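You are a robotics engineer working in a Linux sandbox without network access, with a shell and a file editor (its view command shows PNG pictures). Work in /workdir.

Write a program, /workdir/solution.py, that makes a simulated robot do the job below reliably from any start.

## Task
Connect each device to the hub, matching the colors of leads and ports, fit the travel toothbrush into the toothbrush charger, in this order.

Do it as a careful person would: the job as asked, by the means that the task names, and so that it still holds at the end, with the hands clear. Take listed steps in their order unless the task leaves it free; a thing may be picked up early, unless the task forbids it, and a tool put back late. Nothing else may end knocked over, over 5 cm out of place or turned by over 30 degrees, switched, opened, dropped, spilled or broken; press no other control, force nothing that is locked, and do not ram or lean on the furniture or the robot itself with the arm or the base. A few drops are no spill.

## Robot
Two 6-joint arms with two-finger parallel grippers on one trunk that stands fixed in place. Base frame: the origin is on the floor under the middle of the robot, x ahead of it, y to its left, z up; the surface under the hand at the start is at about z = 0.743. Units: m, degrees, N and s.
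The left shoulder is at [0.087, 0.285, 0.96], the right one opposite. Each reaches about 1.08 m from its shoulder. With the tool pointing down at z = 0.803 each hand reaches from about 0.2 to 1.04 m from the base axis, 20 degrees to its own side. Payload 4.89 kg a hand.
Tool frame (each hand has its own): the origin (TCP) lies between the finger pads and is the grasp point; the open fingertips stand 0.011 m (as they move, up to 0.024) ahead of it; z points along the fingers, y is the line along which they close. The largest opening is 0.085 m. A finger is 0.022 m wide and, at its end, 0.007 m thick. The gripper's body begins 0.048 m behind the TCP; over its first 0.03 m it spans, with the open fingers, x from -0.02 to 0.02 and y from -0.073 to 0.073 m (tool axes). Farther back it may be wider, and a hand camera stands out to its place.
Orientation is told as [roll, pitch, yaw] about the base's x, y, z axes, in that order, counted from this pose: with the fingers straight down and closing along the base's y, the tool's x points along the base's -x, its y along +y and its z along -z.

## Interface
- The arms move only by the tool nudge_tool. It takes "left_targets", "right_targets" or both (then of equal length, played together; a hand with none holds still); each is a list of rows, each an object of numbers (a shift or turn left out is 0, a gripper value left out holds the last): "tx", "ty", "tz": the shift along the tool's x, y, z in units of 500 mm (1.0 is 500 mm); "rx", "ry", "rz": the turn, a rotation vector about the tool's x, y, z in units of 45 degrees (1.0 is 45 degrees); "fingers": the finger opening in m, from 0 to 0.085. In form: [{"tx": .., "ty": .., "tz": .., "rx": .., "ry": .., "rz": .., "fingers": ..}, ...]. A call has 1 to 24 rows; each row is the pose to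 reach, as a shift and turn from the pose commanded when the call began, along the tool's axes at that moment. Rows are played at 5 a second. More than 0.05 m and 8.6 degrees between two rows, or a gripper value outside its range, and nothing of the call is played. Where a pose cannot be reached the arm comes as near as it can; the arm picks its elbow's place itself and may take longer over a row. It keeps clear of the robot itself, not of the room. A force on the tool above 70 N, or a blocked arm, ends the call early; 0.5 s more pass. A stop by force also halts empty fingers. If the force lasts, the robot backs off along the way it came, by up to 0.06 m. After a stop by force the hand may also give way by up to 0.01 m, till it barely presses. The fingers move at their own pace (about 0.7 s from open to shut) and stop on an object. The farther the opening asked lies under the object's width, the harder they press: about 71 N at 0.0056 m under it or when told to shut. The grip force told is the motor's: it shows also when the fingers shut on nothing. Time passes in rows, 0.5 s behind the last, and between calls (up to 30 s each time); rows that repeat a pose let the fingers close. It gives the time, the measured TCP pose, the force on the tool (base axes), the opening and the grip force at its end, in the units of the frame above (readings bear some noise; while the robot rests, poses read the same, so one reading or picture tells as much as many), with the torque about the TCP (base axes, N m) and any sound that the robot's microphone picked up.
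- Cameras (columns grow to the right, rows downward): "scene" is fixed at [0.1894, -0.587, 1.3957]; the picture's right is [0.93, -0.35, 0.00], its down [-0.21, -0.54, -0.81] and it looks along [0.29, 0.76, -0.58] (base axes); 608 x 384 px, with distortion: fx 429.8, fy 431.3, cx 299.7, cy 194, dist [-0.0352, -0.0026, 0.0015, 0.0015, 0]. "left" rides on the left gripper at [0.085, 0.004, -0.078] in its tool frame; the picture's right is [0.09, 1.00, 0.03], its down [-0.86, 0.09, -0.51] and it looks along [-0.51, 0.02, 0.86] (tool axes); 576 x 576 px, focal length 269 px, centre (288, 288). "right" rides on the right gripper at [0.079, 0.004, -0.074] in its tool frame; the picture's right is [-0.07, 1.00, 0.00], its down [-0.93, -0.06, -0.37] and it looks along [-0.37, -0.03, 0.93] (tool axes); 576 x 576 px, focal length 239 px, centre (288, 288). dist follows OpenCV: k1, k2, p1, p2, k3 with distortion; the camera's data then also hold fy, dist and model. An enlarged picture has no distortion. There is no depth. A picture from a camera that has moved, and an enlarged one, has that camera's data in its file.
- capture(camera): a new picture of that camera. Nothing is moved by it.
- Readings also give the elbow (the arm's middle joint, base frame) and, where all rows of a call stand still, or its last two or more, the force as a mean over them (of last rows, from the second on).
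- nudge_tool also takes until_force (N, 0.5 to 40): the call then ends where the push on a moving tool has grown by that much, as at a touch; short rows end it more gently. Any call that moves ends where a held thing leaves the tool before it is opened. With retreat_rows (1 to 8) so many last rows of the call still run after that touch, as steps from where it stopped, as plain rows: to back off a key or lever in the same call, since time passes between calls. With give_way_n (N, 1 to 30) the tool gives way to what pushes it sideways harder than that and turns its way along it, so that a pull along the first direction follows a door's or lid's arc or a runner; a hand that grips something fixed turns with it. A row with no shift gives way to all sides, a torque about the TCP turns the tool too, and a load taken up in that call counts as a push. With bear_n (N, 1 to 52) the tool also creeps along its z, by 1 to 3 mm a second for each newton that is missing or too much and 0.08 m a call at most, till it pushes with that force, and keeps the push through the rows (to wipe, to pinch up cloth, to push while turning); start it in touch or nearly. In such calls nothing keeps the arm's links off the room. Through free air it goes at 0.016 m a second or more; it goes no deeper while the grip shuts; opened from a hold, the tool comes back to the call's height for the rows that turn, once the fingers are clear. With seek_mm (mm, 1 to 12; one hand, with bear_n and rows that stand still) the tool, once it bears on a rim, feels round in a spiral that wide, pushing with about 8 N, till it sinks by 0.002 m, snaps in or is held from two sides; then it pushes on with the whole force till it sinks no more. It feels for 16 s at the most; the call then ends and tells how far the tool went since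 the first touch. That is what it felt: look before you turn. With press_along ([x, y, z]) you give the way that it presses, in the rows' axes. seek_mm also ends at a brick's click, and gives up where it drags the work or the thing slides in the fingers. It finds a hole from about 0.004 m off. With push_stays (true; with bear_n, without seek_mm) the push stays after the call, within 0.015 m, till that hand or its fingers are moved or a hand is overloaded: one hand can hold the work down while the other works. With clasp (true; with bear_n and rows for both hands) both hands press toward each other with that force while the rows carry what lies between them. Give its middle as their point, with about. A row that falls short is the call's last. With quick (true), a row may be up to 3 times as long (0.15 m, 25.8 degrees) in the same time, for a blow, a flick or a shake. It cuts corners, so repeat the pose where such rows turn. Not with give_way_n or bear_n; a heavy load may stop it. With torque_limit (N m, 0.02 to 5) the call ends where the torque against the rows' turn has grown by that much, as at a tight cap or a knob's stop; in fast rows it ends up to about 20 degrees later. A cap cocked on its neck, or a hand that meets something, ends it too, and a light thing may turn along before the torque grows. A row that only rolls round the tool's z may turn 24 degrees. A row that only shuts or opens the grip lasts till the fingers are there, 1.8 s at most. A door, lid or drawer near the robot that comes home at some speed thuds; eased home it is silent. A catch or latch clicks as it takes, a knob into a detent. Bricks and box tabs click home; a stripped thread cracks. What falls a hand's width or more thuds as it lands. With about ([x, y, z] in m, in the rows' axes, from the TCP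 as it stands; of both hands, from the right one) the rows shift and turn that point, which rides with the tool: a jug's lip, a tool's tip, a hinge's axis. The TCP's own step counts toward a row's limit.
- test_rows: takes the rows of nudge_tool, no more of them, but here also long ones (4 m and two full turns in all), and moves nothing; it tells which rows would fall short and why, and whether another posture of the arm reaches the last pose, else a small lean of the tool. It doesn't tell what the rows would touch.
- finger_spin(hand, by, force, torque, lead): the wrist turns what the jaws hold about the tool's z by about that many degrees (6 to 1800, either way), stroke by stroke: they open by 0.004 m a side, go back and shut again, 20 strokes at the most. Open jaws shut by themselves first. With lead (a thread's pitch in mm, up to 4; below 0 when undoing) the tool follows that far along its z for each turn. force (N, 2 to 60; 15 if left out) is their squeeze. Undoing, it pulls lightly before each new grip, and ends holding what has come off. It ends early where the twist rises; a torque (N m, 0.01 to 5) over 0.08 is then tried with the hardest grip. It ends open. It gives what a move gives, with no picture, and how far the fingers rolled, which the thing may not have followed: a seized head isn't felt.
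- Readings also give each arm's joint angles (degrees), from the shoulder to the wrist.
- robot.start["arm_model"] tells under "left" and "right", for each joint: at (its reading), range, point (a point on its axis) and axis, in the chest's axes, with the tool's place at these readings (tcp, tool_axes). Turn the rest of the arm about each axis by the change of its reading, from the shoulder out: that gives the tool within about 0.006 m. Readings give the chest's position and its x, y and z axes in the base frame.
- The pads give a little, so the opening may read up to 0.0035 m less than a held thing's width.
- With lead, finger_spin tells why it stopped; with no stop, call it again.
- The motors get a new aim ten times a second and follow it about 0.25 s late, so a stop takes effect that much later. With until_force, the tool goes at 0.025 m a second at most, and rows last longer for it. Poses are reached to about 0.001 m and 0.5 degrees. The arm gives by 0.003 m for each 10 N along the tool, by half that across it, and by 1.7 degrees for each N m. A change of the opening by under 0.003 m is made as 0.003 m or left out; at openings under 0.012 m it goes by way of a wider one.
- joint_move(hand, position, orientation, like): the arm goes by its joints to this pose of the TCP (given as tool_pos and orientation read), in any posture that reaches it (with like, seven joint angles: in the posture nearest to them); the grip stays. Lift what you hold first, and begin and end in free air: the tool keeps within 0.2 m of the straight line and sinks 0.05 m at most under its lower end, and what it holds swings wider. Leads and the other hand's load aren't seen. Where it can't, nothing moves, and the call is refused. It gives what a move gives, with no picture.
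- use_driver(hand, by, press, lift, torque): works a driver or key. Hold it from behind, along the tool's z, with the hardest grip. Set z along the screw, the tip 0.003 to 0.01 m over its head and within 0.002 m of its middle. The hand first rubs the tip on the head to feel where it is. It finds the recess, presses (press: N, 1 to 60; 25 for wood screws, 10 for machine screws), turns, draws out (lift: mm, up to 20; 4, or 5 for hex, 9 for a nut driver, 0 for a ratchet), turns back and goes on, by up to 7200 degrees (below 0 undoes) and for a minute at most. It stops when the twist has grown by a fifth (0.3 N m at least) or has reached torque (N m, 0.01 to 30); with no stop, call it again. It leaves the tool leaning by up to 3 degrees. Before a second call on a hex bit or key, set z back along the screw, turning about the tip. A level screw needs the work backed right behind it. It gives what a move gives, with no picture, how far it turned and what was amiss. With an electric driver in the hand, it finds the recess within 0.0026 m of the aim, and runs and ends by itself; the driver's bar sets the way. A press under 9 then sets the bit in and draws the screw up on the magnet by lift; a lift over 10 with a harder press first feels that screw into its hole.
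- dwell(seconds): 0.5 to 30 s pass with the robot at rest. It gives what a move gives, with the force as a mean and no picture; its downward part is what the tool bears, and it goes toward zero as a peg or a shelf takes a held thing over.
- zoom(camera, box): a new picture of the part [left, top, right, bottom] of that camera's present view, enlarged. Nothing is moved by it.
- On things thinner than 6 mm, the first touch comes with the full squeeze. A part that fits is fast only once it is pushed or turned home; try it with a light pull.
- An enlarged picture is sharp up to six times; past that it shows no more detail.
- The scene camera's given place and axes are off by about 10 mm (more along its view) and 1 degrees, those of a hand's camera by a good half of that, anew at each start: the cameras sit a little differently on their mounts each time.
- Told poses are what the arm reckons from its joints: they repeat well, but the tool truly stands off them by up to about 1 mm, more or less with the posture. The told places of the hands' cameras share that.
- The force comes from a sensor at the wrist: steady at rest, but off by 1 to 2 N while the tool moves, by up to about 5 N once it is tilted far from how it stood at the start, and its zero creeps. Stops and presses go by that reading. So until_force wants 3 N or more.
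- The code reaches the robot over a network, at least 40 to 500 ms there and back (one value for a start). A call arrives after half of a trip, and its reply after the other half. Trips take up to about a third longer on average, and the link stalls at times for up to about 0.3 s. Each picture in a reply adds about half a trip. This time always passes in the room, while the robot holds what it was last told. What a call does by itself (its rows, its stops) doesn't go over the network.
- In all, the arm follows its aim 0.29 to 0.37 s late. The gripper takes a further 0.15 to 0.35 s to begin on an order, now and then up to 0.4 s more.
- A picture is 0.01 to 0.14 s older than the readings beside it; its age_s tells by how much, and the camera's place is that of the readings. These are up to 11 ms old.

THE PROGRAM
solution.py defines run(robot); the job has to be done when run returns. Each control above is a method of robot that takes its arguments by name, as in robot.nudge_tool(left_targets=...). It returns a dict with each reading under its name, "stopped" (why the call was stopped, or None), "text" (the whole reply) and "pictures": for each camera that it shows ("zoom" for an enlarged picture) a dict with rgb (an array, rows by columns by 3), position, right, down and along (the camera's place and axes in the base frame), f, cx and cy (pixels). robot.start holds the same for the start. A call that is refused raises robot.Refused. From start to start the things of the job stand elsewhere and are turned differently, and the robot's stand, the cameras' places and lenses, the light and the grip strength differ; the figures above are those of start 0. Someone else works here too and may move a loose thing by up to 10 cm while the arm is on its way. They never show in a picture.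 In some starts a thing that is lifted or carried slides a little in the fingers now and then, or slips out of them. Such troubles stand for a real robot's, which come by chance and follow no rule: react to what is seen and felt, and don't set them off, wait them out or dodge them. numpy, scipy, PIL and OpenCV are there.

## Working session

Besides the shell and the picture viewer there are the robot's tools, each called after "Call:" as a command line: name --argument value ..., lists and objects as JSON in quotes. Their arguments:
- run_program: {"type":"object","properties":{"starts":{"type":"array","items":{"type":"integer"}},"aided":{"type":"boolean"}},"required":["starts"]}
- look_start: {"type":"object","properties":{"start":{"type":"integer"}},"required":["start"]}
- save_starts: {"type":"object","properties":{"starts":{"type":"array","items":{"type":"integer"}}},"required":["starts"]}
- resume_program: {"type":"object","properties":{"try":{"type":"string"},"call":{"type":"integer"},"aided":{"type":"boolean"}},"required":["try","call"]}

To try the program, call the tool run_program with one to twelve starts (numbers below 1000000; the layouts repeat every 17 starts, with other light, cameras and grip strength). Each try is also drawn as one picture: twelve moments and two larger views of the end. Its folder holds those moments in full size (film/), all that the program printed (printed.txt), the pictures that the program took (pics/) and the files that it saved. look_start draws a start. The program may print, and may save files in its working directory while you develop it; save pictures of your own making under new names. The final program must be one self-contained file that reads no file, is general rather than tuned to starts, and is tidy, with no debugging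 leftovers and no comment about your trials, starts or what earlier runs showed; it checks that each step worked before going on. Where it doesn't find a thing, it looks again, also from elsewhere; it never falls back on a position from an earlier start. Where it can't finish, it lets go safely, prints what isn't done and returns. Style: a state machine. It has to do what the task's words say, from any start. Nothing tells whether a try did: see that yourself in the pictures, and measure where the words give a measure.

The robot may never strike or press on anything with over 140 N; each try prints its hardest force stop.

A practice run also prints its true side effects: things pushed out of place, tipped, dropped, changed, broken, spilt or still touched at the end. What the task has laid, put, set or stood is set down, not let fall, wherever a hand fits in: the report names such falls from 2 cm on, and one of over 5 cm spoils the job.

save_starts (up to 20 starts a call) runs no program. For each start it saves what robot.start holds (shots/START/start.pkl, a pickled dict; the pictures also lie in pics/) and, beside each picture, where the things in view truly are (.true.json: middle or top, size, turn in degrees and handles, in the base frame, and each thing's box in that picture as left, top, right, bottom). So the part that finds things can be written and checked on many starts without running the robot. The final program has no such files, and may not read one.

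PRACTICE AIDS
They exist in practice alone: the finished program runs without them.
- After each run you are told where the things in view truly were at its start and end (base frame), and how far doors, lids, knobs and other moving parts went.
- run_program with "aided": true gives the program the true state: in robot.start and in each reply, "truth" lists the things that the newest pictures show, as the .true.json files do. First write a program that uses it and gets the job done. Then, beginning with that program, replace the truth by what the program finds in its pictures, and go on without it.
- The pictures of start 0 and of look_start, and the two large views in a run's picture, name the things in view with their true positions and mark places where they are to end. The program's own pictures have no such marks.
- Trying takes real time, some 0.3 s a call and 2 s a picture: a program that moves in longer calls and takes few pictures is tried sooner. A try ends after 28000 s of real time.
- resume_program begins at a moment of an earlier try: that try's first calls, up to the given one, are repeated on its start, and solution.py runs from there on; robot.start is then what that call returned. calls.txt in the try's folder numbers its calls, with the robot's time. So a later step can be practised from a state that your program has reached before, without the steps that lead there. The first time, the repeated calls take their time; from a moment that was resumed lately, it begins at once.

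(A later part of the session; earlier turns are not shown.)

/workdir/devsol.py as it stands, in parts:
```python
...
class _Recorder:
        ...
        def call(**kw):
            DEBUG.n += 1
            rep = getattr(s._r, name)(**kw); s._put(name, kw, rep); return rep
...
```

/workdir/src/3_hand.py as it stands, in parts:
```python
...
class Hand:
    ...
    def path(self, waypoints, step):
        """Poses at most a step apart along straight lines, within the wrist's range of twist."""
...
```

Call:
run_program --starts '[200,201,202,203,204,205,206,207,208,209,210,211]'

```text
start 200: the program ran to its end; ended at 827 s after 320 calls; force stops 0; side effects: none; picture: runs/020_start200/film.png
truly, at the start (base frame, m): green lead middle [0.571, 0.291, 0.753]; green flat plug middle [0.712, 0.36, 0.756], turned -116.0 degrees; green round plug middle [0.628, 0.123, 0.757], turned -122.0 degrees; orange lead middle [0.529, -0.047, 0.752]; orange flat plug middle [0.652, 0.035, 0.756], turned -141.0 degrees; orange round plug middle [0.597, -0.207, 0.757], turned -107.0 degrees; blue lead middle [0.556, 0.104, 0.753]; blue flat plug middle [0.708, 0.149, 0.756], turned -116.0 degrees; blue round plug middle [0.627, -0.022, 0.757], turned -116.0 degrees; travel toothbrush middle [0.883, -0.256, 0.843], turned -68.0 degrees; toothbrush charger top [0.785, 0.217, 0.801], turned -86.0 degrees
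truly, at the end (base frame, m): green lead middle [0.652, 0.093, 0.764]; green flat plug middle [0.746, 0.039, 0.776], turned -87.0 degrees; green round plug middle [0.732, 0.214, 0.777], turned -86.0 degrees; orange lead middle [0.627, 0.208, 0.766]; orange flat plug middle [0.743, 0.09, 0.776], turned -86.0 degrees; orange round plug middle [0.723, 0.343, 0.778], turned -86.0 degrees; blue lead middle [0.633, -0.093, 0.761]; blue flat plug middle [0.75, -0.011, 0.776], turned -87.0 degrees; blue round plug middle [0.757, -0.145, 0.778], turned -86.0 degrees; travel toothbrush middle [0.785, 0.217, 0.894], turned -98.0 degrees; toothbrush charger top [0.785, 0.217, 0.801], turned -86.0 degrees

start 201: the program ran to its end; ended at 991 s after 365 calls; force stops 0; side effects: none; picture: runs/020_start201/film.png
truly, at the start (base frame, m): green lead middle [0.268, 0.275, 0.744]; green flat plug middle [0.31, 0.419, 0.748], turned -56.0 degrees; green round plug middle [0.417, 0.262, 0.748], turned -56.0 degrees; orange lead middle [0.369, -0.234, 0.744]; orange flat plug middle [0.448, -0.087, 0.748], turned -35.0 degrees; orange round plug middle [0.498, -0.287, 0.748], turned -70.0 degrees; blue lead middle [0.397, 0.19, 0.745]; blue flat plug middle [0.531, 0.201, 0.748], turned -152.0 degrees; blue round plug middle [0.4, 0.009, 0.748], turned -147.0 degrees; travel toothbrush middle [0.46, -0.208, 0.824], turned -91.0 degrees; toothbrush charger top [0.572, 0.274, 0.787], turned -84.0 degrees
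truly, at the end (base frame, m): green lead middle [0.463, 0.225, 0.757]; green flat plug middle [0.543, 0.095, 0.767], turned -85.0 degrees; green round plug middle [0.526, 0.269, 0.766], turned -84.0 degrees; orange lead middle [0.427, 0.279, 0.763]; orange flat plug middle [0.537, 0.143, 0.767], turned -85.0 degrees; orange round plug middle [0.512, 0.398, 0.766], turned -84.0 degrees; blue lead middle [0.439, -0.031, 0.751]; blue flat plug middle [0.548, 0.046, 0.767], turned -85.0 degrees; blue round plug middle [0.564, -0.089, 0.766], turned -84.0 degrees; travel toothbrush middle [0.572, 0.274, 0.87], turned -47.0 degrees; toothbrush charger top [0.572, 0.274, 0.787], turned -84.0 degrees

start 202: the program ran to its end; ended at 1037 s after 373 calls; force stops 0; side effects: none; picture: runs/020_start202/film.png
truly, at the start (base frame, m): green lead middle [0.487, 0.167, 0.749]; green flat plug middle [0.579, 0.249, 0.753], turned -77.0 degrees; green round plug middle [0.633, 0.102, 0.753], turned -83.0 degrees; orange lead middle [0.327, -0.198, 0.744]; orange flat plug middle [0.426, -0.132, 0.753], turned -125.0 degrees; orange round plug middle [0.452, -0.312, 0.753], turned -108.0 degrees; blue lead middle [0.458, 0.009, 0.75]; blue flat plug middle [0.526, 0.16, 0.753], turned -30.0 degrees; blue round plug middle [0.584, -0.025, 0.753], turned -84.0 degrees; travel toothbrush middle [0.617, -0.283, 0.835], turned -67.0 degrees; toothbrush charger top [0.689, 0.182, 0.795], turned -91.0 degrees
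truly, at the end (base frame, m): green lead middle [0.546, 0.084, 0.758]; green flat plug middle [0.633, 0.008, 0.774], turned -92.0 degrees; green round plug middle [0.639, 0.183, 0.772], turned -91.0 degrees; orange lead middle [0.569, 0.146, 0.77]; orange flat plug middle [0.634, 0.06, 0.773], turned -92.0 degrees; orange round plug middle [0.642, 0.313, 0.773], turned -91.0 degrees; blue lead middle [0.536, -0.06, 0.76]; blue flat plug middle [0.632, -0.044, 0.774], turned -92.0 degrees; blue round plug middle [0.63, -0.177, 0.773], turned -92.0 degrees; travel toothbrush middle [0.689, 0.182, 0.883], turned -125.0 degrees; toothbrush charger top [0.689, 0.182, 0.795], turned -91.0 degrees
SEAT_BRUSH: the thing was held up on its way

start 203: the program ran to its end; ended at 810 s after 312 calls; force stops 0; side effects: none; picture: runs/020_start203/film.png
truly, at the start (base frame, m): green lead middle [0.344, 0.272, 0.733]; green flat plug middle [0.487, 0.33, 0.738], turned -101.0 degrees; green round plug middle [0.412, 0.133, 0.738], turned -123.0 degrees; orange lead middle [0.319, -0.321, 0.733]; orange flat plug middle [0.412, -0.281, 0.738], turned -136.0 degrees; orange round plug middle [0.443, -0.439, 0.738], turned -112.0 degrees; blue lead middle [0.299, -0.02, 0.733]; blue flat plug middle [0.414, 0.092, 0.738], turned -68.0 degrees; blue round plug middle [0.421, -0.083, 0.738], turned -86.0 degrees; travel toothbrush middle [0.589, -0.395, 0.821], turned -91.0 degrees; toothbrush charger top [0.556, 0.117, 0.78], turned -92.0 degrees
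truly, at the end (base frame, m): green lead middle [0.422, 0.003, 0.742]; green flat plug middle [0.498, -0.056, 0.758], turned -93.0 degrees; green round plug middle [0.505, 0.119, 0.758], turned -92.0 degrees; orange lead middle [0.432, 0.086, 0.749]; orange flat plug middle [0.5, -0.005, 0.758], turned -92.0 degrees; orange round plug middle [0.51, 0.249, 0.758], turned -91.0 degrees; blue lead middle [0.411, -0.108, 0.747]; blue flat plug middle [0.496, -0.107, 0.758], turned -93.0 degrees; blue round plug middle [0.492, -0.241, 0.758], turned -92.0 degrees; travel toothbrush middle [0.555, 0.117, 0.87], turned -91.0 degrees; toothbrush charger top [0.556, 0.117, 0.78], turned -92.0 degrees

start 204: the program ran to its end; ended at 2032 s after 819 calls; force stops 0; side effects: none; picture: runs/020_start204/film.png
truly, at the start (base frame, m): green lead middle [0.366, 0.258, 0.746]; green flat plug middle [0.373, 0.449, 0.749], turned -27.0 degrees; green round plug middle [0.492, 0.234, 0.749], turned -33.0 degrees; orange lead middle [0.485, -0.158, 0.746]; orange flat plug middle [0.604, -0.067, 0.749], turned -69.0 degrees; orange round plug middle [0.598, -0.235, 0.749], turned -92.0 degrees; blue lead middle [0.469, 0.195, 0.746]; blue flat plug middle [0.578, 0.286, 0.749], turned -92.0 degrees; blue round plug middle [0.591, 0.108, 0.749], turned -113.0 degrees; travel toothbrush middle [0.618, -0.187, 0.825], turned -69.0 degrees; toothbrush charger top [0.641, 0.259, 0.788], turned -86.0 degrees
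truly, at the end (base frame, m): green lead middle [0.524, 0.123, 0.752]; green flat plug middle [0.603, 0.082, 0.767], turned -88.0 degrees; green round plug middle [0.595, 0.256, 0.767], turned -85.0 degrees; orange lead middle [0.584, 0.202, 0.769]; orange flat plug middle [0.602, 0.127, 0.768], turned -84.0 degrees; orange round plug middle [0.586, 0.385, 0.768], turned -84.0 degrees; blue lead middle [0.497, -0.032, 0.752]; blue flat plug middle [0.608, 0.036, 0.767], turned -87.0 degrees; blue round plug middle [0.617, -0.103, 0.767], turned -87.0 degrees; travel toothbrush middle [0.738, -0.21, 0.825], turned -30.0 degrees; toothbrush charger top [0.641, 0.259, 0.788], turned -86.0 degrees
PUSH_PLUG: the green round plug did not go home
PUSH_PLUG: the green flat plug does not sit right in its port
PUSH_PLUG: the green flat plug does not sit right in its port
PUSH_PLUG: the green flat plug does not sit right in its port
PUSH_PLUG: the green flat plug does not sit right in its port
PUSH_PLUG: the green flat plug does not sit right in its port
PUSH_PLUG: the green flat plug does not sit right in its port
PUSH_PLUG: the green flat plug does not sit right in its port
PUSH_PLUG: the green flat plug does not sit right in its port
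PUSH_PLUG: the green flat plug does not sit right in its port
PUSH_PLUG: the green flat plug does not sit right in its port
CHOOSE: no loose plug can be found and taken
CHOOSE: no loose plug can be found and taken
CHOOSE: no loose plug can be found and taken
CHOOSE: no loose plug can be found and taken
CHOOSE: no loose plug can be found and taken
CHOOSE: no loose plug can be found and taken
CHOOSE: no loose plug can be found and taken
CHOOSE: no loose plug can be found and taken
CHOOSE: no loose plug can be found and taken
CHOOSE: no loose plug can be found and taken
Not done: the green flat plug is not in its port.
Not done: the toothbrush is not in its charger.

start 205: the program ran to its end; ended at 956 s after 342 calls; force stops 0; side effects: none; picture: runs/020_start205/film.png
truly, at the start (base frame, m): green lead middle [0.328, 0.256, 0.735]; green flat plug middle [0.397, 0.356, 0.739], turned -67.0 degrees; green round plug middle [0.477, 0.23, 0.74], turned -85.0 degrees; orange lead middle [0.295, -0.272, 0.735]; orange flat plug middle [0.352, -0.129, 0.739], turned -43.0 degrees; orange round plug middle [0.442, -0.354, 0.74], turned -69.0 degrees; blue lead middle [0.36, -0.004, 0.735]; blue flat plug middle [0.286, 0.157, 0.739], turned -11.0 degrees; blue round plug middle [0.504, 0.044, 0.74], turned -14.0 degrees; travel toothbrush middle [0.562, -0.226, 0.821], turned -62.0 degrees; toothbrush charger top [0.583, 0.187, 0.782], turned -89.0 degrees
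truly, at the end (base frame, m): green lead middle [0.45, 0.079, 0.745]; green flat plug middle [0.541, 0.011, 0.758], turned -89.0 degrees; green round plug middle [0.533, 0.186, 0.759], turned -88.0 degrees; orange lead middle [0.496, 0.128, 0.756]; orange flat plug middle [0.54, 0.057, 0.757], turned -88.0 degrees; orange round plug middle [0.53, 0.315, 0.759], turned -86.0 degrees; blue lead middle [0.498, -0.076, 0.756]; blue flat plug middle [0.542, -0.035, 0.757], turned -90.0 degrees; blue round plug middle [0.541, -0.173, 0.759], turned -92.0 degrees; travel toothbrush middle [0.582, 0.188, 0.87], turned -107.0 degrees; toothbrush charger top [0.583, 0.187, 0.782], turned -89.0 degrees

start 206: the program ran to its end; ended at 844 s after 326 calls; force stops 0; side effects: none; picture: runs/020_start206/film.png
truly, at the start (base frame, m): green lead middle [0.478, 0.273, 0.751]; green flat plug middle [0.641, 0.334, 0.754], turned -99.0 degrees; green round plug middle [0.532, 0.179, 0.755], turned -76.0 degrees; orange lead middle [0.463, -0.22, 0.751]; orange flat plug middle [0.562, -0.129, 0.754], turned -96.0 degrees; orange round plug middle [0.581, -0.281, 0.755], turned -63.0 degrees; blue lead middle [0.505, 0.109, 0.751]; blue flat plug middle [0.602, 0.223, 0.754], turned -80.0 degrees; blue round plug middle [0.637, 0.036, 0.755], turned -80.0 degrees; travel toothbrush middle [0.714, -0.3, 0.838], turned -74.0 degrees; toothbrush charger top [0.745, 0.2, 0.798], turned -88.0 degrees
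truly, at the end (base frame, m): green lead middle [0.626, 0.156, 0.761]; green flat plug middle [0.707, 0.023, 0.772], turned -88.0 degrees; green round plug middle [0.695, 0.198, 0.775], turned -88.0 degrees; orange lead middle [0.631, 0.154, 0.768]; orange flat plug middle [0.705, 0.069, 0.772], turned -88.0 degrees; orange round plug middle [0.689, 0.327, 0.776], turned -87.0 degrees; blue lead middle [0.607, -0.051, 0.761]; blue flat plug middle [0.709, -0.023, 0.772], turned -89.0 degrees; blue round plug middle [0.709, -0.162, 0.775], turned -88.0 degrees; travel toothbrush middle [0.746, 0.201, 0.888], turned -75.0 degrees; toothbrush charger top [0.745, 0.2, 0.798], turned -88.0 degrees

start 207: the program ran to its end; ended at 936 s after 320 calls; force stops 0; side effects: none; picture: runs/020_start207/film.png
truly, at the start (base frame, m): green lead middle [0.373, 0.365, 0.733]; green flat plug middle [0.487, 0.441, 0.737], turned -107.0 degrees; green round plug middle [0.481, 0.228, 0.737], turned -120.0 degrees; orange lead middle [0.342, 0.025, 0.734]; orange flat plug middle [0.475, 0.09, 0.737], turned -111.0 degrees; orange round plug middle [0.412, -0.139, 0.737], turned -140.0 degrees; blue lead middle [0.36, -0.018, 0.733]; blue flat plug middle [0.355, 0.179, 0.737], turned -5.0 degrees; blue round plug middle [0.474, -0.046, 0.737], turned -21.0 degrees; travel toothbrush middle [0.689, -0.238, 0.815], turned -97.0 degrees; toothbrush charger top [0.583, 0.244, 0.777], turned -88.0 degrees
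truly, at the end (base frame, m): green lead middle [0.43, 0.129, 0.757]; green flat plug middle [0.541, 0.067, 0.757], turned -87.0 degrees; green round plug middle [0.535, 0.242, 0.755], turned -87.0 degrees; orange lead middle [0.463, 0.214, 0.745]; orange flat plug middle [0.539, 0.117, 0.756], turned -88.0 degrees; orange round plug middle [0.53, 0.372, 0.755], turned -87.0 degrees; blue lead middle [0.43, -0.056, 0.74]; blue flat plug middle [0.543, 0.017, 0.757], turned -87.0 degrees; blue round plug middle [0.551, -0.118, 0.755], turned -87.0 degrees; travel toothbrush middle [0.584, 0.244, 0.861], turned -112.0 degrees; toothbrush charger top [0.583, 0.244, 0.777], turned -88.0 degrees

start 208: the program ran to its end; ended at 1052 s after 343 calls; force stops 0; side effects: none; picture: runs/020_start208/film.png
truly, at the start (base frame, m): green lead middle [0.322, 0.316, 0.735]; green flat plug middle [0.476, 0.37, 0.741], turned -94.0 degrees; green round plug middle [0.395, 0.216, 0.741], turned -113.0 degrees; orange lead middle [0.42, -0.057, 0.737]; orange flat plug middle [0.568, -0.035, 0.741], turned -120.0 degrees; orange round plug middle [0.472, -0.198, 0.741], turned -121.0 degrees; blue lead middle [0.436, 0.071, 0.738]; blue flat plug middle [0.487, 0.213, 0.741], turned -59.0 degrees; blue round plug middle [0.585, 0.049, 0.741], turned -59.0 degrees; travel toothbrush middle [0.611, -0.127, 0.822], turned -74.0 degrees; toothbrush charger top [0.653, 0.332, 0.782], turned -87.0 degrees
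truly, at the end (base frame, m): green lead middle [0.531, 0.208, 0.744]; green flat plug middle [0.614, 0.155, 0.76], turned -88.0 degrees; green round plug middle [0.604, 0.329, 0.76], turned -86.0 degrees; orange lead middle [0.509, 0.299, 0.76]; orange flat plug middle [0.611, 0.204, 0.76], turned -87.0 degrees; orange round plug middle [0.597, 0.459, 0.761], turned -86.0 degrees; blue lead middle [0.502, 0.034, 0.744]; blue flat plug middle [0.617, 0.104, 0.76], turned -87.0 degrees; blue round plug middle [0.624, -0.03, 0.76], turned -86.0 degrees; travel toothbrush middle [0.653, 0.333, 0.87], turned -114.0 degrees; toothbrush charger top [0.653, 0.332, 0.782], turned -87.0 degrees

start 209: the program ran to its end; ended at 1829 s after 685 calls; force stops 0; side effects: none; picture: runs/020_start209/film.png
truly, at the start (base frame, m): green lead middle [0.367, 0.184, 0.741]; green flat plug middle [0.501, 0.327, 0.748], turned -63.0 degrees; green round plug middle [0.438, 0.08, 0.748], turned -56.0 degrees; orange lead middle [0.534, -0.223, 0.744]; orange flat plug middle [0.582, -0.086, 0.748], turned -60.0 degrees; orange round plug middle [0.698, -0.268, 0.748], turned -80.0 degrees; blue lead middle [0.509, 0.176, 0.744]; blue flat plug middle [0.616, 0.205, 0.748], turned -97.0 degrees; blue round plug middle [0.621, 0.058, 0.748], turned -108.0 degrees; travel toothbrush middle [0.612, -0.36, 0.827], turned -86.0 degrees; toothbrush charger top [0.708, 0.167, 0.788], turned -97.0 degrees
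truly, at the end (base frame, m): green lead middle [0.547, 0.062, 0.766]; green flat plug middle [0.637, -0.001, 0.769], turned -97.0 degrees; green round plug middle [0.66, 0.172, 0.767], turned -96.0 degrees; orange lead middle [0.601, -0.144, 0.761]; orange flat plug middle [0.642, 0.049, 0.768], turned -92.0 degrees; orange round plug middle [0.705, -0.29, 0.753], turned -64.0 degrees; blue lead middle [0.514, -0.08, 0.752]; blue flat plug middle [0.631, -0.053, 0.768], turned -97.0 degrees; blue round plug middle [0.619, -0.185, 0.768], turned -98.0 degrees; travel toothbrush middle [0.612, -0.36, 0.827], turned -86.0 degrees; toothbrush charger top [0.708, 0.167, 0.788], turned -97.0 degrees
LAY_PLUG: there is no clear way to carry the thing
LAY_PLUG: there is no clear way to carry the thing
LAY_PLUG: there is no clear way to carry the thing
LAY_PLUG: there is no clear way to carry the thing
LAY_PLUG: the thing was held up on its way
LAY_PLUG: the thing was held up on its way
LAY_PLUG: the thing was held up on its way
LAY_PLUG: the thing was held up on its way
LAY_PLUG: the thing was held up on its way
LAY_PLUG: the thing was held up on its way
LAY_PLUG: the thing was held up on its way
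LAY_PLUG: the thing was held up on its way
PICK_PLUG: the fingers did not close on the thing alone
PICK_PLUG: the fingers did not close on the thing alone
PICK_PLUG: the fingers did not close on the thing alone
LAY_PLUG: the thing slipped out of the fingers
CHOOSE: no loose plug can be found and taken
CHOOSE: no loose plug can be found and taken
CHOOSE: no loose plug can be found and taken
CHOOSE: no loose plug can be found and taken
CHOOSE: no loose plug can be found and taken
CHOOSE: no loose plug can be found and taken
CHOOSE: no loose plug can be found and taken
CHOOSE: no loose plug can be found and taken
CHOOSE: no loose plug can be found and taken
CHOOSE: no loose plug can be found and taken
Not done: the orange round plug is not in its port.
Not done: the toothbrush is not in its charger.

start 210: the program ran to its end; ended at 1762 s after 820 calls; force stops 0; side effects: none; picture: runs/020_start210/film.png
truly, at the start (base frame, m): green lead middle [0.363, 0.319, 0.75]; green flat plug middle [0.498, 0.395, 0.754], turned -89.0 degrees; green round plug middle [0.453, 0.193, 0.754], turned -113.0 degrees; orange lead middle [0.299, -0.14, 0.747]; orange flat plug middle [0.381, 0.017, 0.754], turned -55.0 degrees; orange round plug middle [0.421, -0.203, 0.754], turned -70.0 degrees; blue lead middle [0.36, -0.043, 0.751]; blue flat plug middle [0.43, 0.098, 0.754], turned -52.0 degrees; blue round plug middle [0.501, -0.143, 0.754], turned -85.0 degrees; travel toothbrush middle [0.766, -0.231, 0.829], turned -112.0 degrees; toothbrush charger top [0.613, 0.184, 0.793], turned -84.0 degrees
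truly, at the end (base frame, m): green lead middle [0.483, 0.08, 0.774]; green flat plug middle [0.585, 0.005, 0.773], turned -84.0 degrees; green round plug middle [0.567, 0.179, 0.772], turned -83.0 degrees; orange lead middle [0.463, 0.16, 0.766]; orange flat plug middle [0.581, 0.051, 0.772], turned -84.0 degrees; orange round plug middle [0.553, 0.308, 0.772], turned -84.0 degrees; blue lead middle [0.484, -0.106, 0.756]; blue flat plug middle [0.59, -0.042, 0.772], turned -84.0 degrees; blue round plug middle [0.605, -0.179, 0.771], turned -84.0 degrees; travel toothbrush middle [0.062, -0.167, 0.059], turned -70.0 degrees; toothbrush charger top [0.613, 0.184, 0.793], turned -84.0 degrees
SEAT_BRUSH: the thing slipped out of the fingers
FIND_BRUSH: the toothbrush is not in sight
FIND_BRUSH: the toothbrush is not in sight
FIND_BRUSH: the toothbrush is not in sight
FIND_BRUSH: the toothbrush is not in sight
FIND_BRUSH: the toothbrush is not in sight
FIND_BRUSH: the toothbrush is not in sight
FIND_BRUSH: the toothbrush is not in sight
FIND_BRUSH: the toothbrush is not in sight
FIND_BRUSH: the toothbrush is not in sight
FIND_BRUSH: the toothbrush is not in sight
Not done: the toothbrush is not in its charger.

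start 211: the program ran to its end; ended at 1124 s after 393 calls; force stops 0; side effects: none; picture: runs/020_start211/film.png
truly, at the start (base frame, m): green lead middle [0.516, 0.254, 0.735]; green flat plug middle [0.651, 0.276, 0.739], turned -121.0 degrees; green round plug middle [0.57, 0.102, 0.739], turned -117.0 degrees; orange lead middle [0.396, -0.258, 0.735]; orange flat plug middle [0.49, -0.273, 0.739], turned -151.0 degrees; orange round plug middle [0.47, -0.401, 0.739], turned -139.0 degrees; blue lead middle [0.501, -0.064, 0.735]; blue flat plug middle [0.561, 0.069, 0.739], turned -64.0 degrees; blue round plug middle [0.65, -0.181, 0.739], turned -107.0 degrees; travel toothbrush middle [0.744, -0.375, 0.819], turned -100.0 degrees; toothbrush charger top [0.704, 0.087, 0.78], turned -96.0 degrees
truly, at the end (base frame, m): green lead middle [0.559, 0.03, 0.744]; green flat plug middle [0.637, -0.081, 0.758], turned -99.0 degrees; green round plug middle [0.655, 0.092, 0.758], turned -95.0 degrees; orange lead middle [0.584, 0.066, 0.748]; orange flat plug middle [0.643, -0.034, 0.758], turned -95.0 degrees; orange round plug middle [0.669, 0.22, 0.758], turned -94.0 degrees; blue lead middle [0.56, -0.119, 0.747]; blue flat plug middle [0.632, -0.13, 0.758], turned -99.0 degrees; blue round plug middle [0.618, -0.266, 0.758], turned -96.0 degrees; travel toothbrush middle [0.705, 0.086, 0.866], turned -146.0 degrees; toothbrush charger top [0.704, 0.087, 0.78], turned -96.0 degrees
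CHECK_PORTS: the orange flat plug has come out of its port
```

View /workdir/runs/020_start204/film.png

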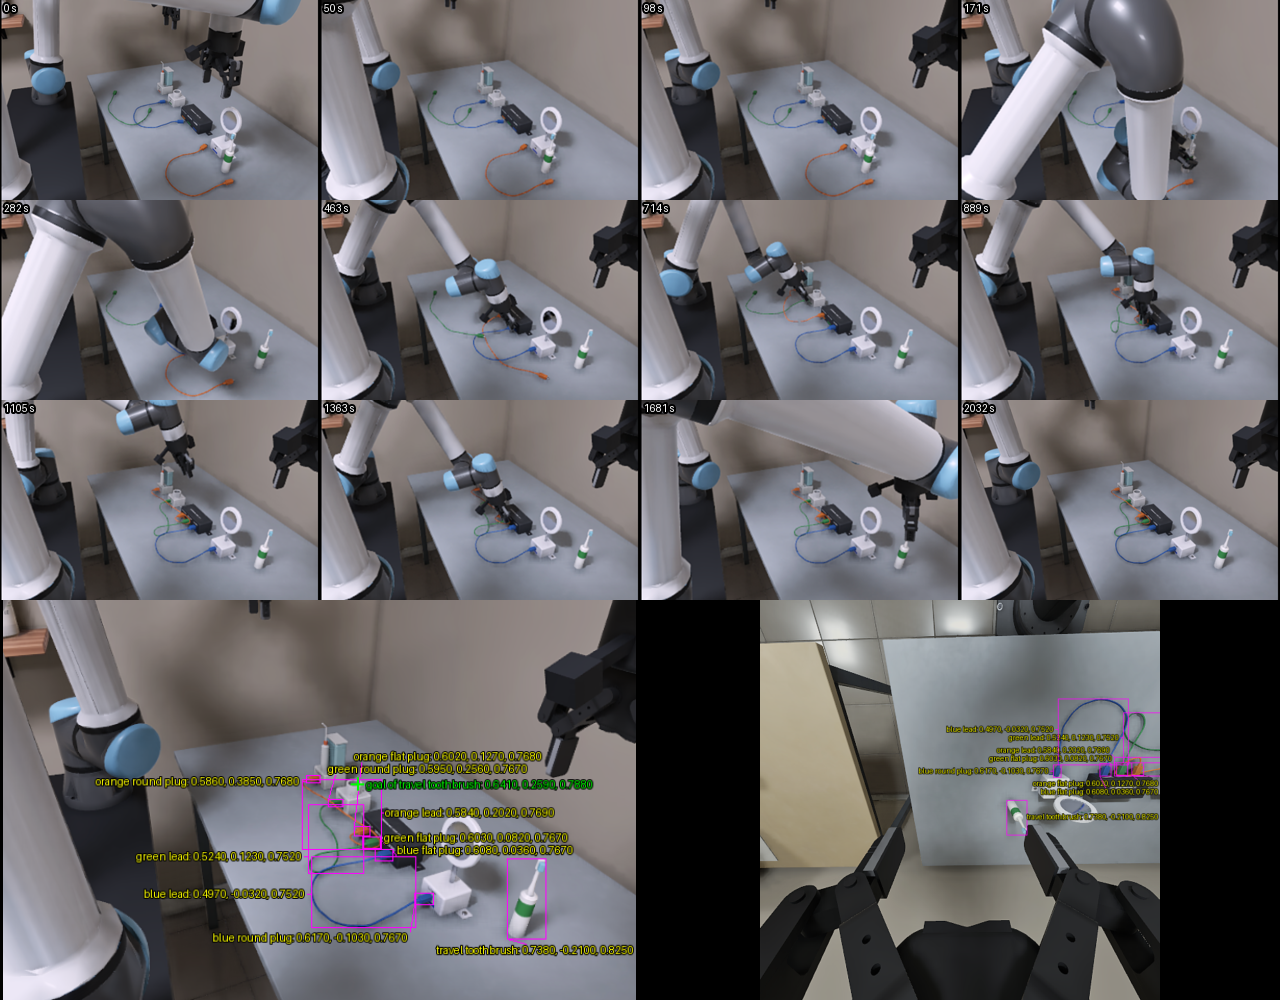

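```bash
cd /workdir && ls runs/020_start204 runs/020_start204/film; ls runs/020_start204/pics | grep png | wc -l; ls runs/020_start204/pics | grep png | tr '\n' ' ' | cut -c1-1500; cat pics.py
```

```text
runs/020_start204:
calls.txt
film
film.png
pics
printed.txt
solution.py

runs/020_start204/film:
00_0s.png
01_50s.png
02_98s.png
03_171s.png
04_282s.png
05_463s.png
06_714s.png
07_889s.png
08_1105s.png
09_1363s.png
10_1681s.png
11_2032s.png
285
000_left.png 000_right.png 000_scene.png 004_left.png 005_right.png 007_zoom.png 011_zoom.png 014_zoom.png 018_zoom.png 020_zoom.png 023_zoom.png 025_zoom.png 028_zoom.png 030_zoom.png 033_zoom.png 035_zoom.png 039_zoom.png 042_zoom.png 044_zoom.png 047_zoom.png 049_zoom.png 052_zoom.png 054_zoom.png 057_zoom.png 059_zoom.png 062_zoom.png 064_zoom.png 067_zoom.png 069_zoom.png 072_zoom.png 074_zoom.png 078_zoom.png 080_zoom.png 083_zoom.png 085_zoom.png 088_zoom.png 090_zoom.png 092_zoom.png 096_zoom.png 098_zoom.png 101_zoom.png 103_zoom.png 106_zoom.png 108_zoom.png 111_zoom.png 112_zoom.png 116_zoom.png 123_zoom.png 131_zoom.png 133_zoom.png 136_zoom.png 138_zoom.png 140_zoom.png 141_zoom.png 144_zoom.png 146_zoom.png 148_zoom.png 152_zoom.png 159_zoom.png 169_zoom.png 171_zoom.png 173_zoom.png 174_zoom.png 177_zoom.png 179_zoom.png 182_zoom.png 186_zoom.png 192_zoom.png 202_zoom.png 204_zoom.png 207_zoom.png 208_zoom.png 210_zoom.png 212_zoom.png 215_zoom.png 218_zoom.png 224_zoom.png 234_zoom.png 236_zoom.png 239_zoom.png 240_zoom.png 242_zoom.png 245_zoom.png 247_zoom.png 252_zoom.png 259_zoom.png 270_zoom.png 272_zoom.png 276_zoom.png 277_zoom.png 279_zoom.png 281_zoom.png 283_zoom.png 286_zoom.png 294_zoom.png 301_zoom.png 311_zoom.png 322_zoom.png 329_zoom.png 331_zoom.png 332_zoom.png 335_zoom.png 337_zoom.png 339_zoom.png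 342_zoom.png 346_zoom.png 357_zoom.png 359_zoom.png 361_zoom.png 362_zoom.png 364_zoom.png 366_zoom.png 369_zoom.png 372_zoom.png 379_zoom.png 39
# pics.py RUN cols size call...   : tile the pictures returned by these calls
import sys,cv2,numpy as np,replay
run,cols,size=sys.argv[1],int(sys.argv[2]),int(sys.argv[3])
want=set()
for a in sys.argv[4:]:
    r=list(map(int,a.split('-'))); want|=set(range(r[0],r[-1]+1))
ims=[]
for i,(n,kw,r) in enumerate(replay.records(run)):
    if i in want:
        for p in r['pictures'].values():
            im=cv2.resize(cv2.imread(p['file']),(size,size),interpolation=cv2.INTER_AREA); cv2.putText(im,str(i),(3,16),0,0.6,(0,255,255),2); ims.append(im)
while len(ims)%cols: ims.append(ims[0]*0)
cv2.imwrite('v/t.png',np.vstack([np.hstack(ims[k:k+cols]) for k in range(0,len(ims),cols)]))
```

```bash
cd /workdir && cat > pp.py <<'E'
# pp.py RUN cols size call... : tile pictures of a clean run by call number (ranges allowed)
import sys,cv2,glob,numpy as np,os
run,cols,size=sys.argv[1],int(sys.argv[2]),int(sys.argv[3])
want=set()
for a in sys.argv[4:]:
    r=list(map(int,a.split('-'))); want|=set(range(r[0],r[-1]+1))
ims=[]
for f in sorted(glob.glob(f'runs/{run}/pics/*.png')):
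    i=int(os.path.basename(f).split('_')[0])
    if i in want:
        im=cv2.resize(cv2.imread(f),(size,size),interpolation=cv2.INTER_AREA); cv2.putText(im,str(i),(3,16),0,0.6,(0,255,255),2); ims.append(im)
while len(ims)%cols: ims.append(ims[0]*0)
cv2.imwrite('v/t.png',np.vstack([np.hstack(ims[k:k+cols]) for k in range(0,len(ims),cols)]))
E
python3 pp.py 020_start204 3 400 202 234 329 335 357 379
```

```text
(no output)
```

View /workdir/v/t.png

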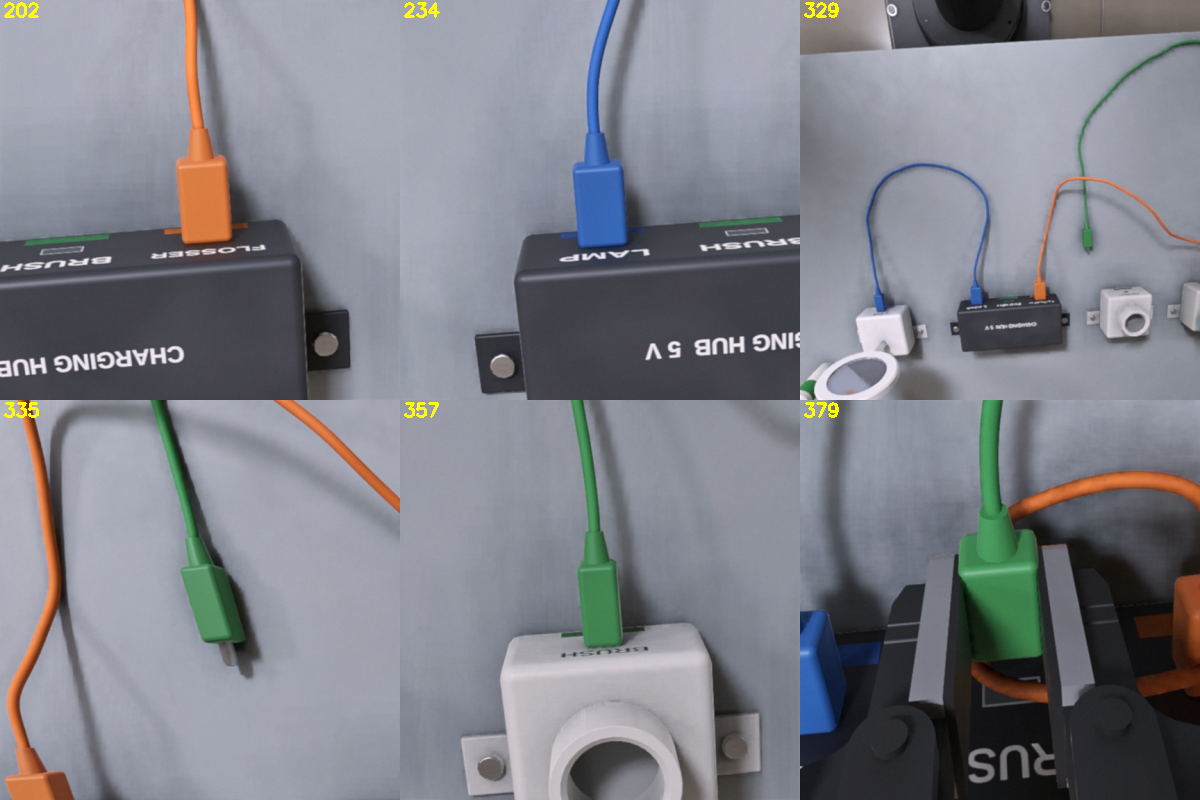

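```bash
cd /workdir && ls runs/020_start204/pics | grep png | awk -F_ '$1>355 && $1<430' | tr '\n' ' '; python3 pp.py 020_start204 3 400 301 311 359 380-392 400-410
```

```text
357_zoom.png 359_zoom.png 361_zoom.png 362_zoom.png 364_zoom.png 366_zoom.png 369_zoom.png 372_zoom.png 379_zoom.png 390_zoom.png 393_zoom.png 395_zoom.png 397_zoom.png 400_zoom.png 402_zoom.png 403_zoom.png 405_zoom.png 407_zoom.png 409_zoom.png 412_zoom.png 426_zoom.png 
```

View /workdir/v/t.png

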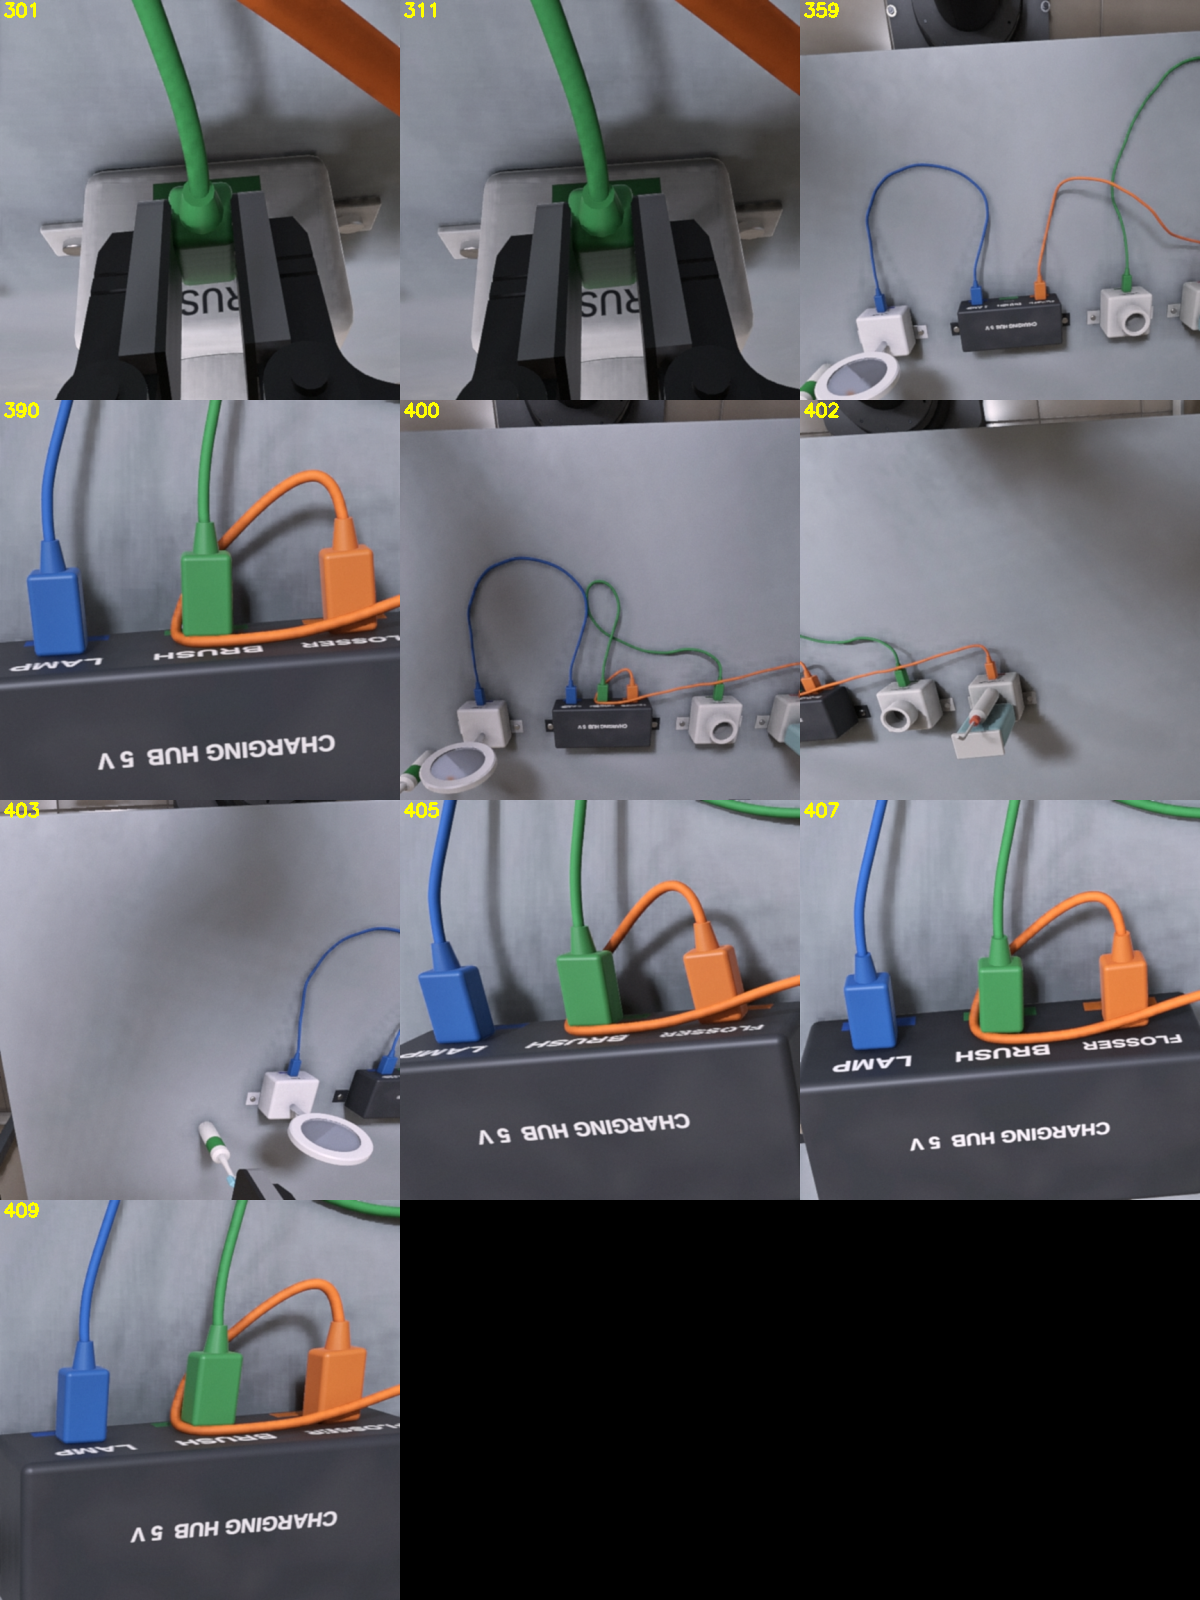

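```bash
cd /workdir && ls runs/020_start209/pics | grep png | awk -F_ '$1>90 && $1<420{printf "%s ",$1}'; echo; ls runs/020_start210/pics | grep png | awk -F_ '$1>270 && $1<350{printf "%s ",$1}'; ls runs/020_start210/film runs/020_start209/film
```

```text
092 095 097 100 103 105 106 109 111 113 118 125 138 140 142 143 146 148 150 154 162 176 178 180 181 183 185 188 191 197 210 212 214 215 217 221 224 229 241 243 245 248 250 251 253 256 260 263 274 276 278 281 283 284 286 288 291 295 300 312 314 317 318 320 322 324 328 333 345 347 349 350 354 356 359 363 388 391 393 395 397 398 401 403 406 411 
273 275 277 280 285 293 295 298 299 301 303 305 307 310 312 316 327 329 331 333 335 337 339 342 346 349 runs/020_start209/film:
00_0s.png
01_51s.png
02_96s.png
03_165s.png
04_281s.png
05_444s.png
06_620s.png
07_811s.png
08_1009s.png
09_1248s.png
10_1548s.png
11_1829s.png

runs/020_start210/film:
00_0s.png
01_51s.png
02_100s.png
03_142s.png
04_242s.png
05_401s.png
06_633s.png
07_826s.png
08_1029s.png
09_1208s.png
10_1490s.png
11_1762s.png
```

View /workdir/runs/020_start209/film.png

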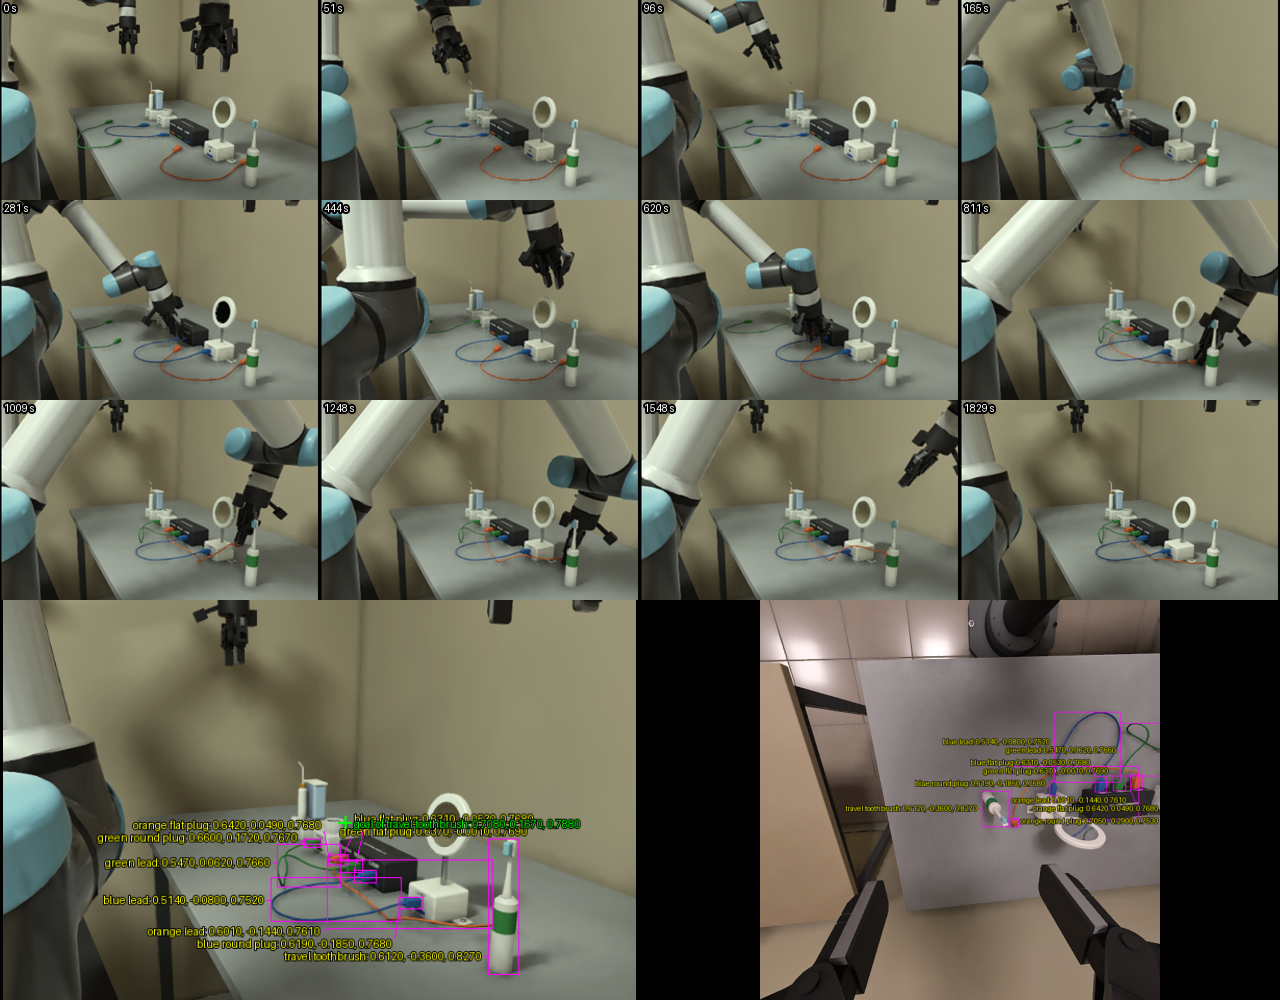

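```bash
cd /workdir && python3 pp.py 020_start210 3 400 342 346 349-365; sed -n 340,362p runs/020_start210/calls.txt
```

```text
340 866.5 s nudge_tool
341 868.7 s nudge_tool
342 868.8 s zoom
343 874.0 s nudge_tool
344 874.2 s zoom
345 876.8 s nudge_tool
346 877.0 s zoom
347 879.4 s nudge_tool
348 879.5 s zoom
349 885.1 s nudge_tool
350 887.7 s nudge_tool
351 887.9 s zoom
352 890.6 s nudge_tool
353 893.6 s nudge_tool
354 893.8 s zoom
355 896.8 s nudge_tool
356 896.9 s zoom
357 899.3 s nudge_tool
358 899.5 s zoom
359 901.9 s nudge_tool
360 902.0 s zoom
361 906.2 s nudge_tool
362 906.4 s zoom
```

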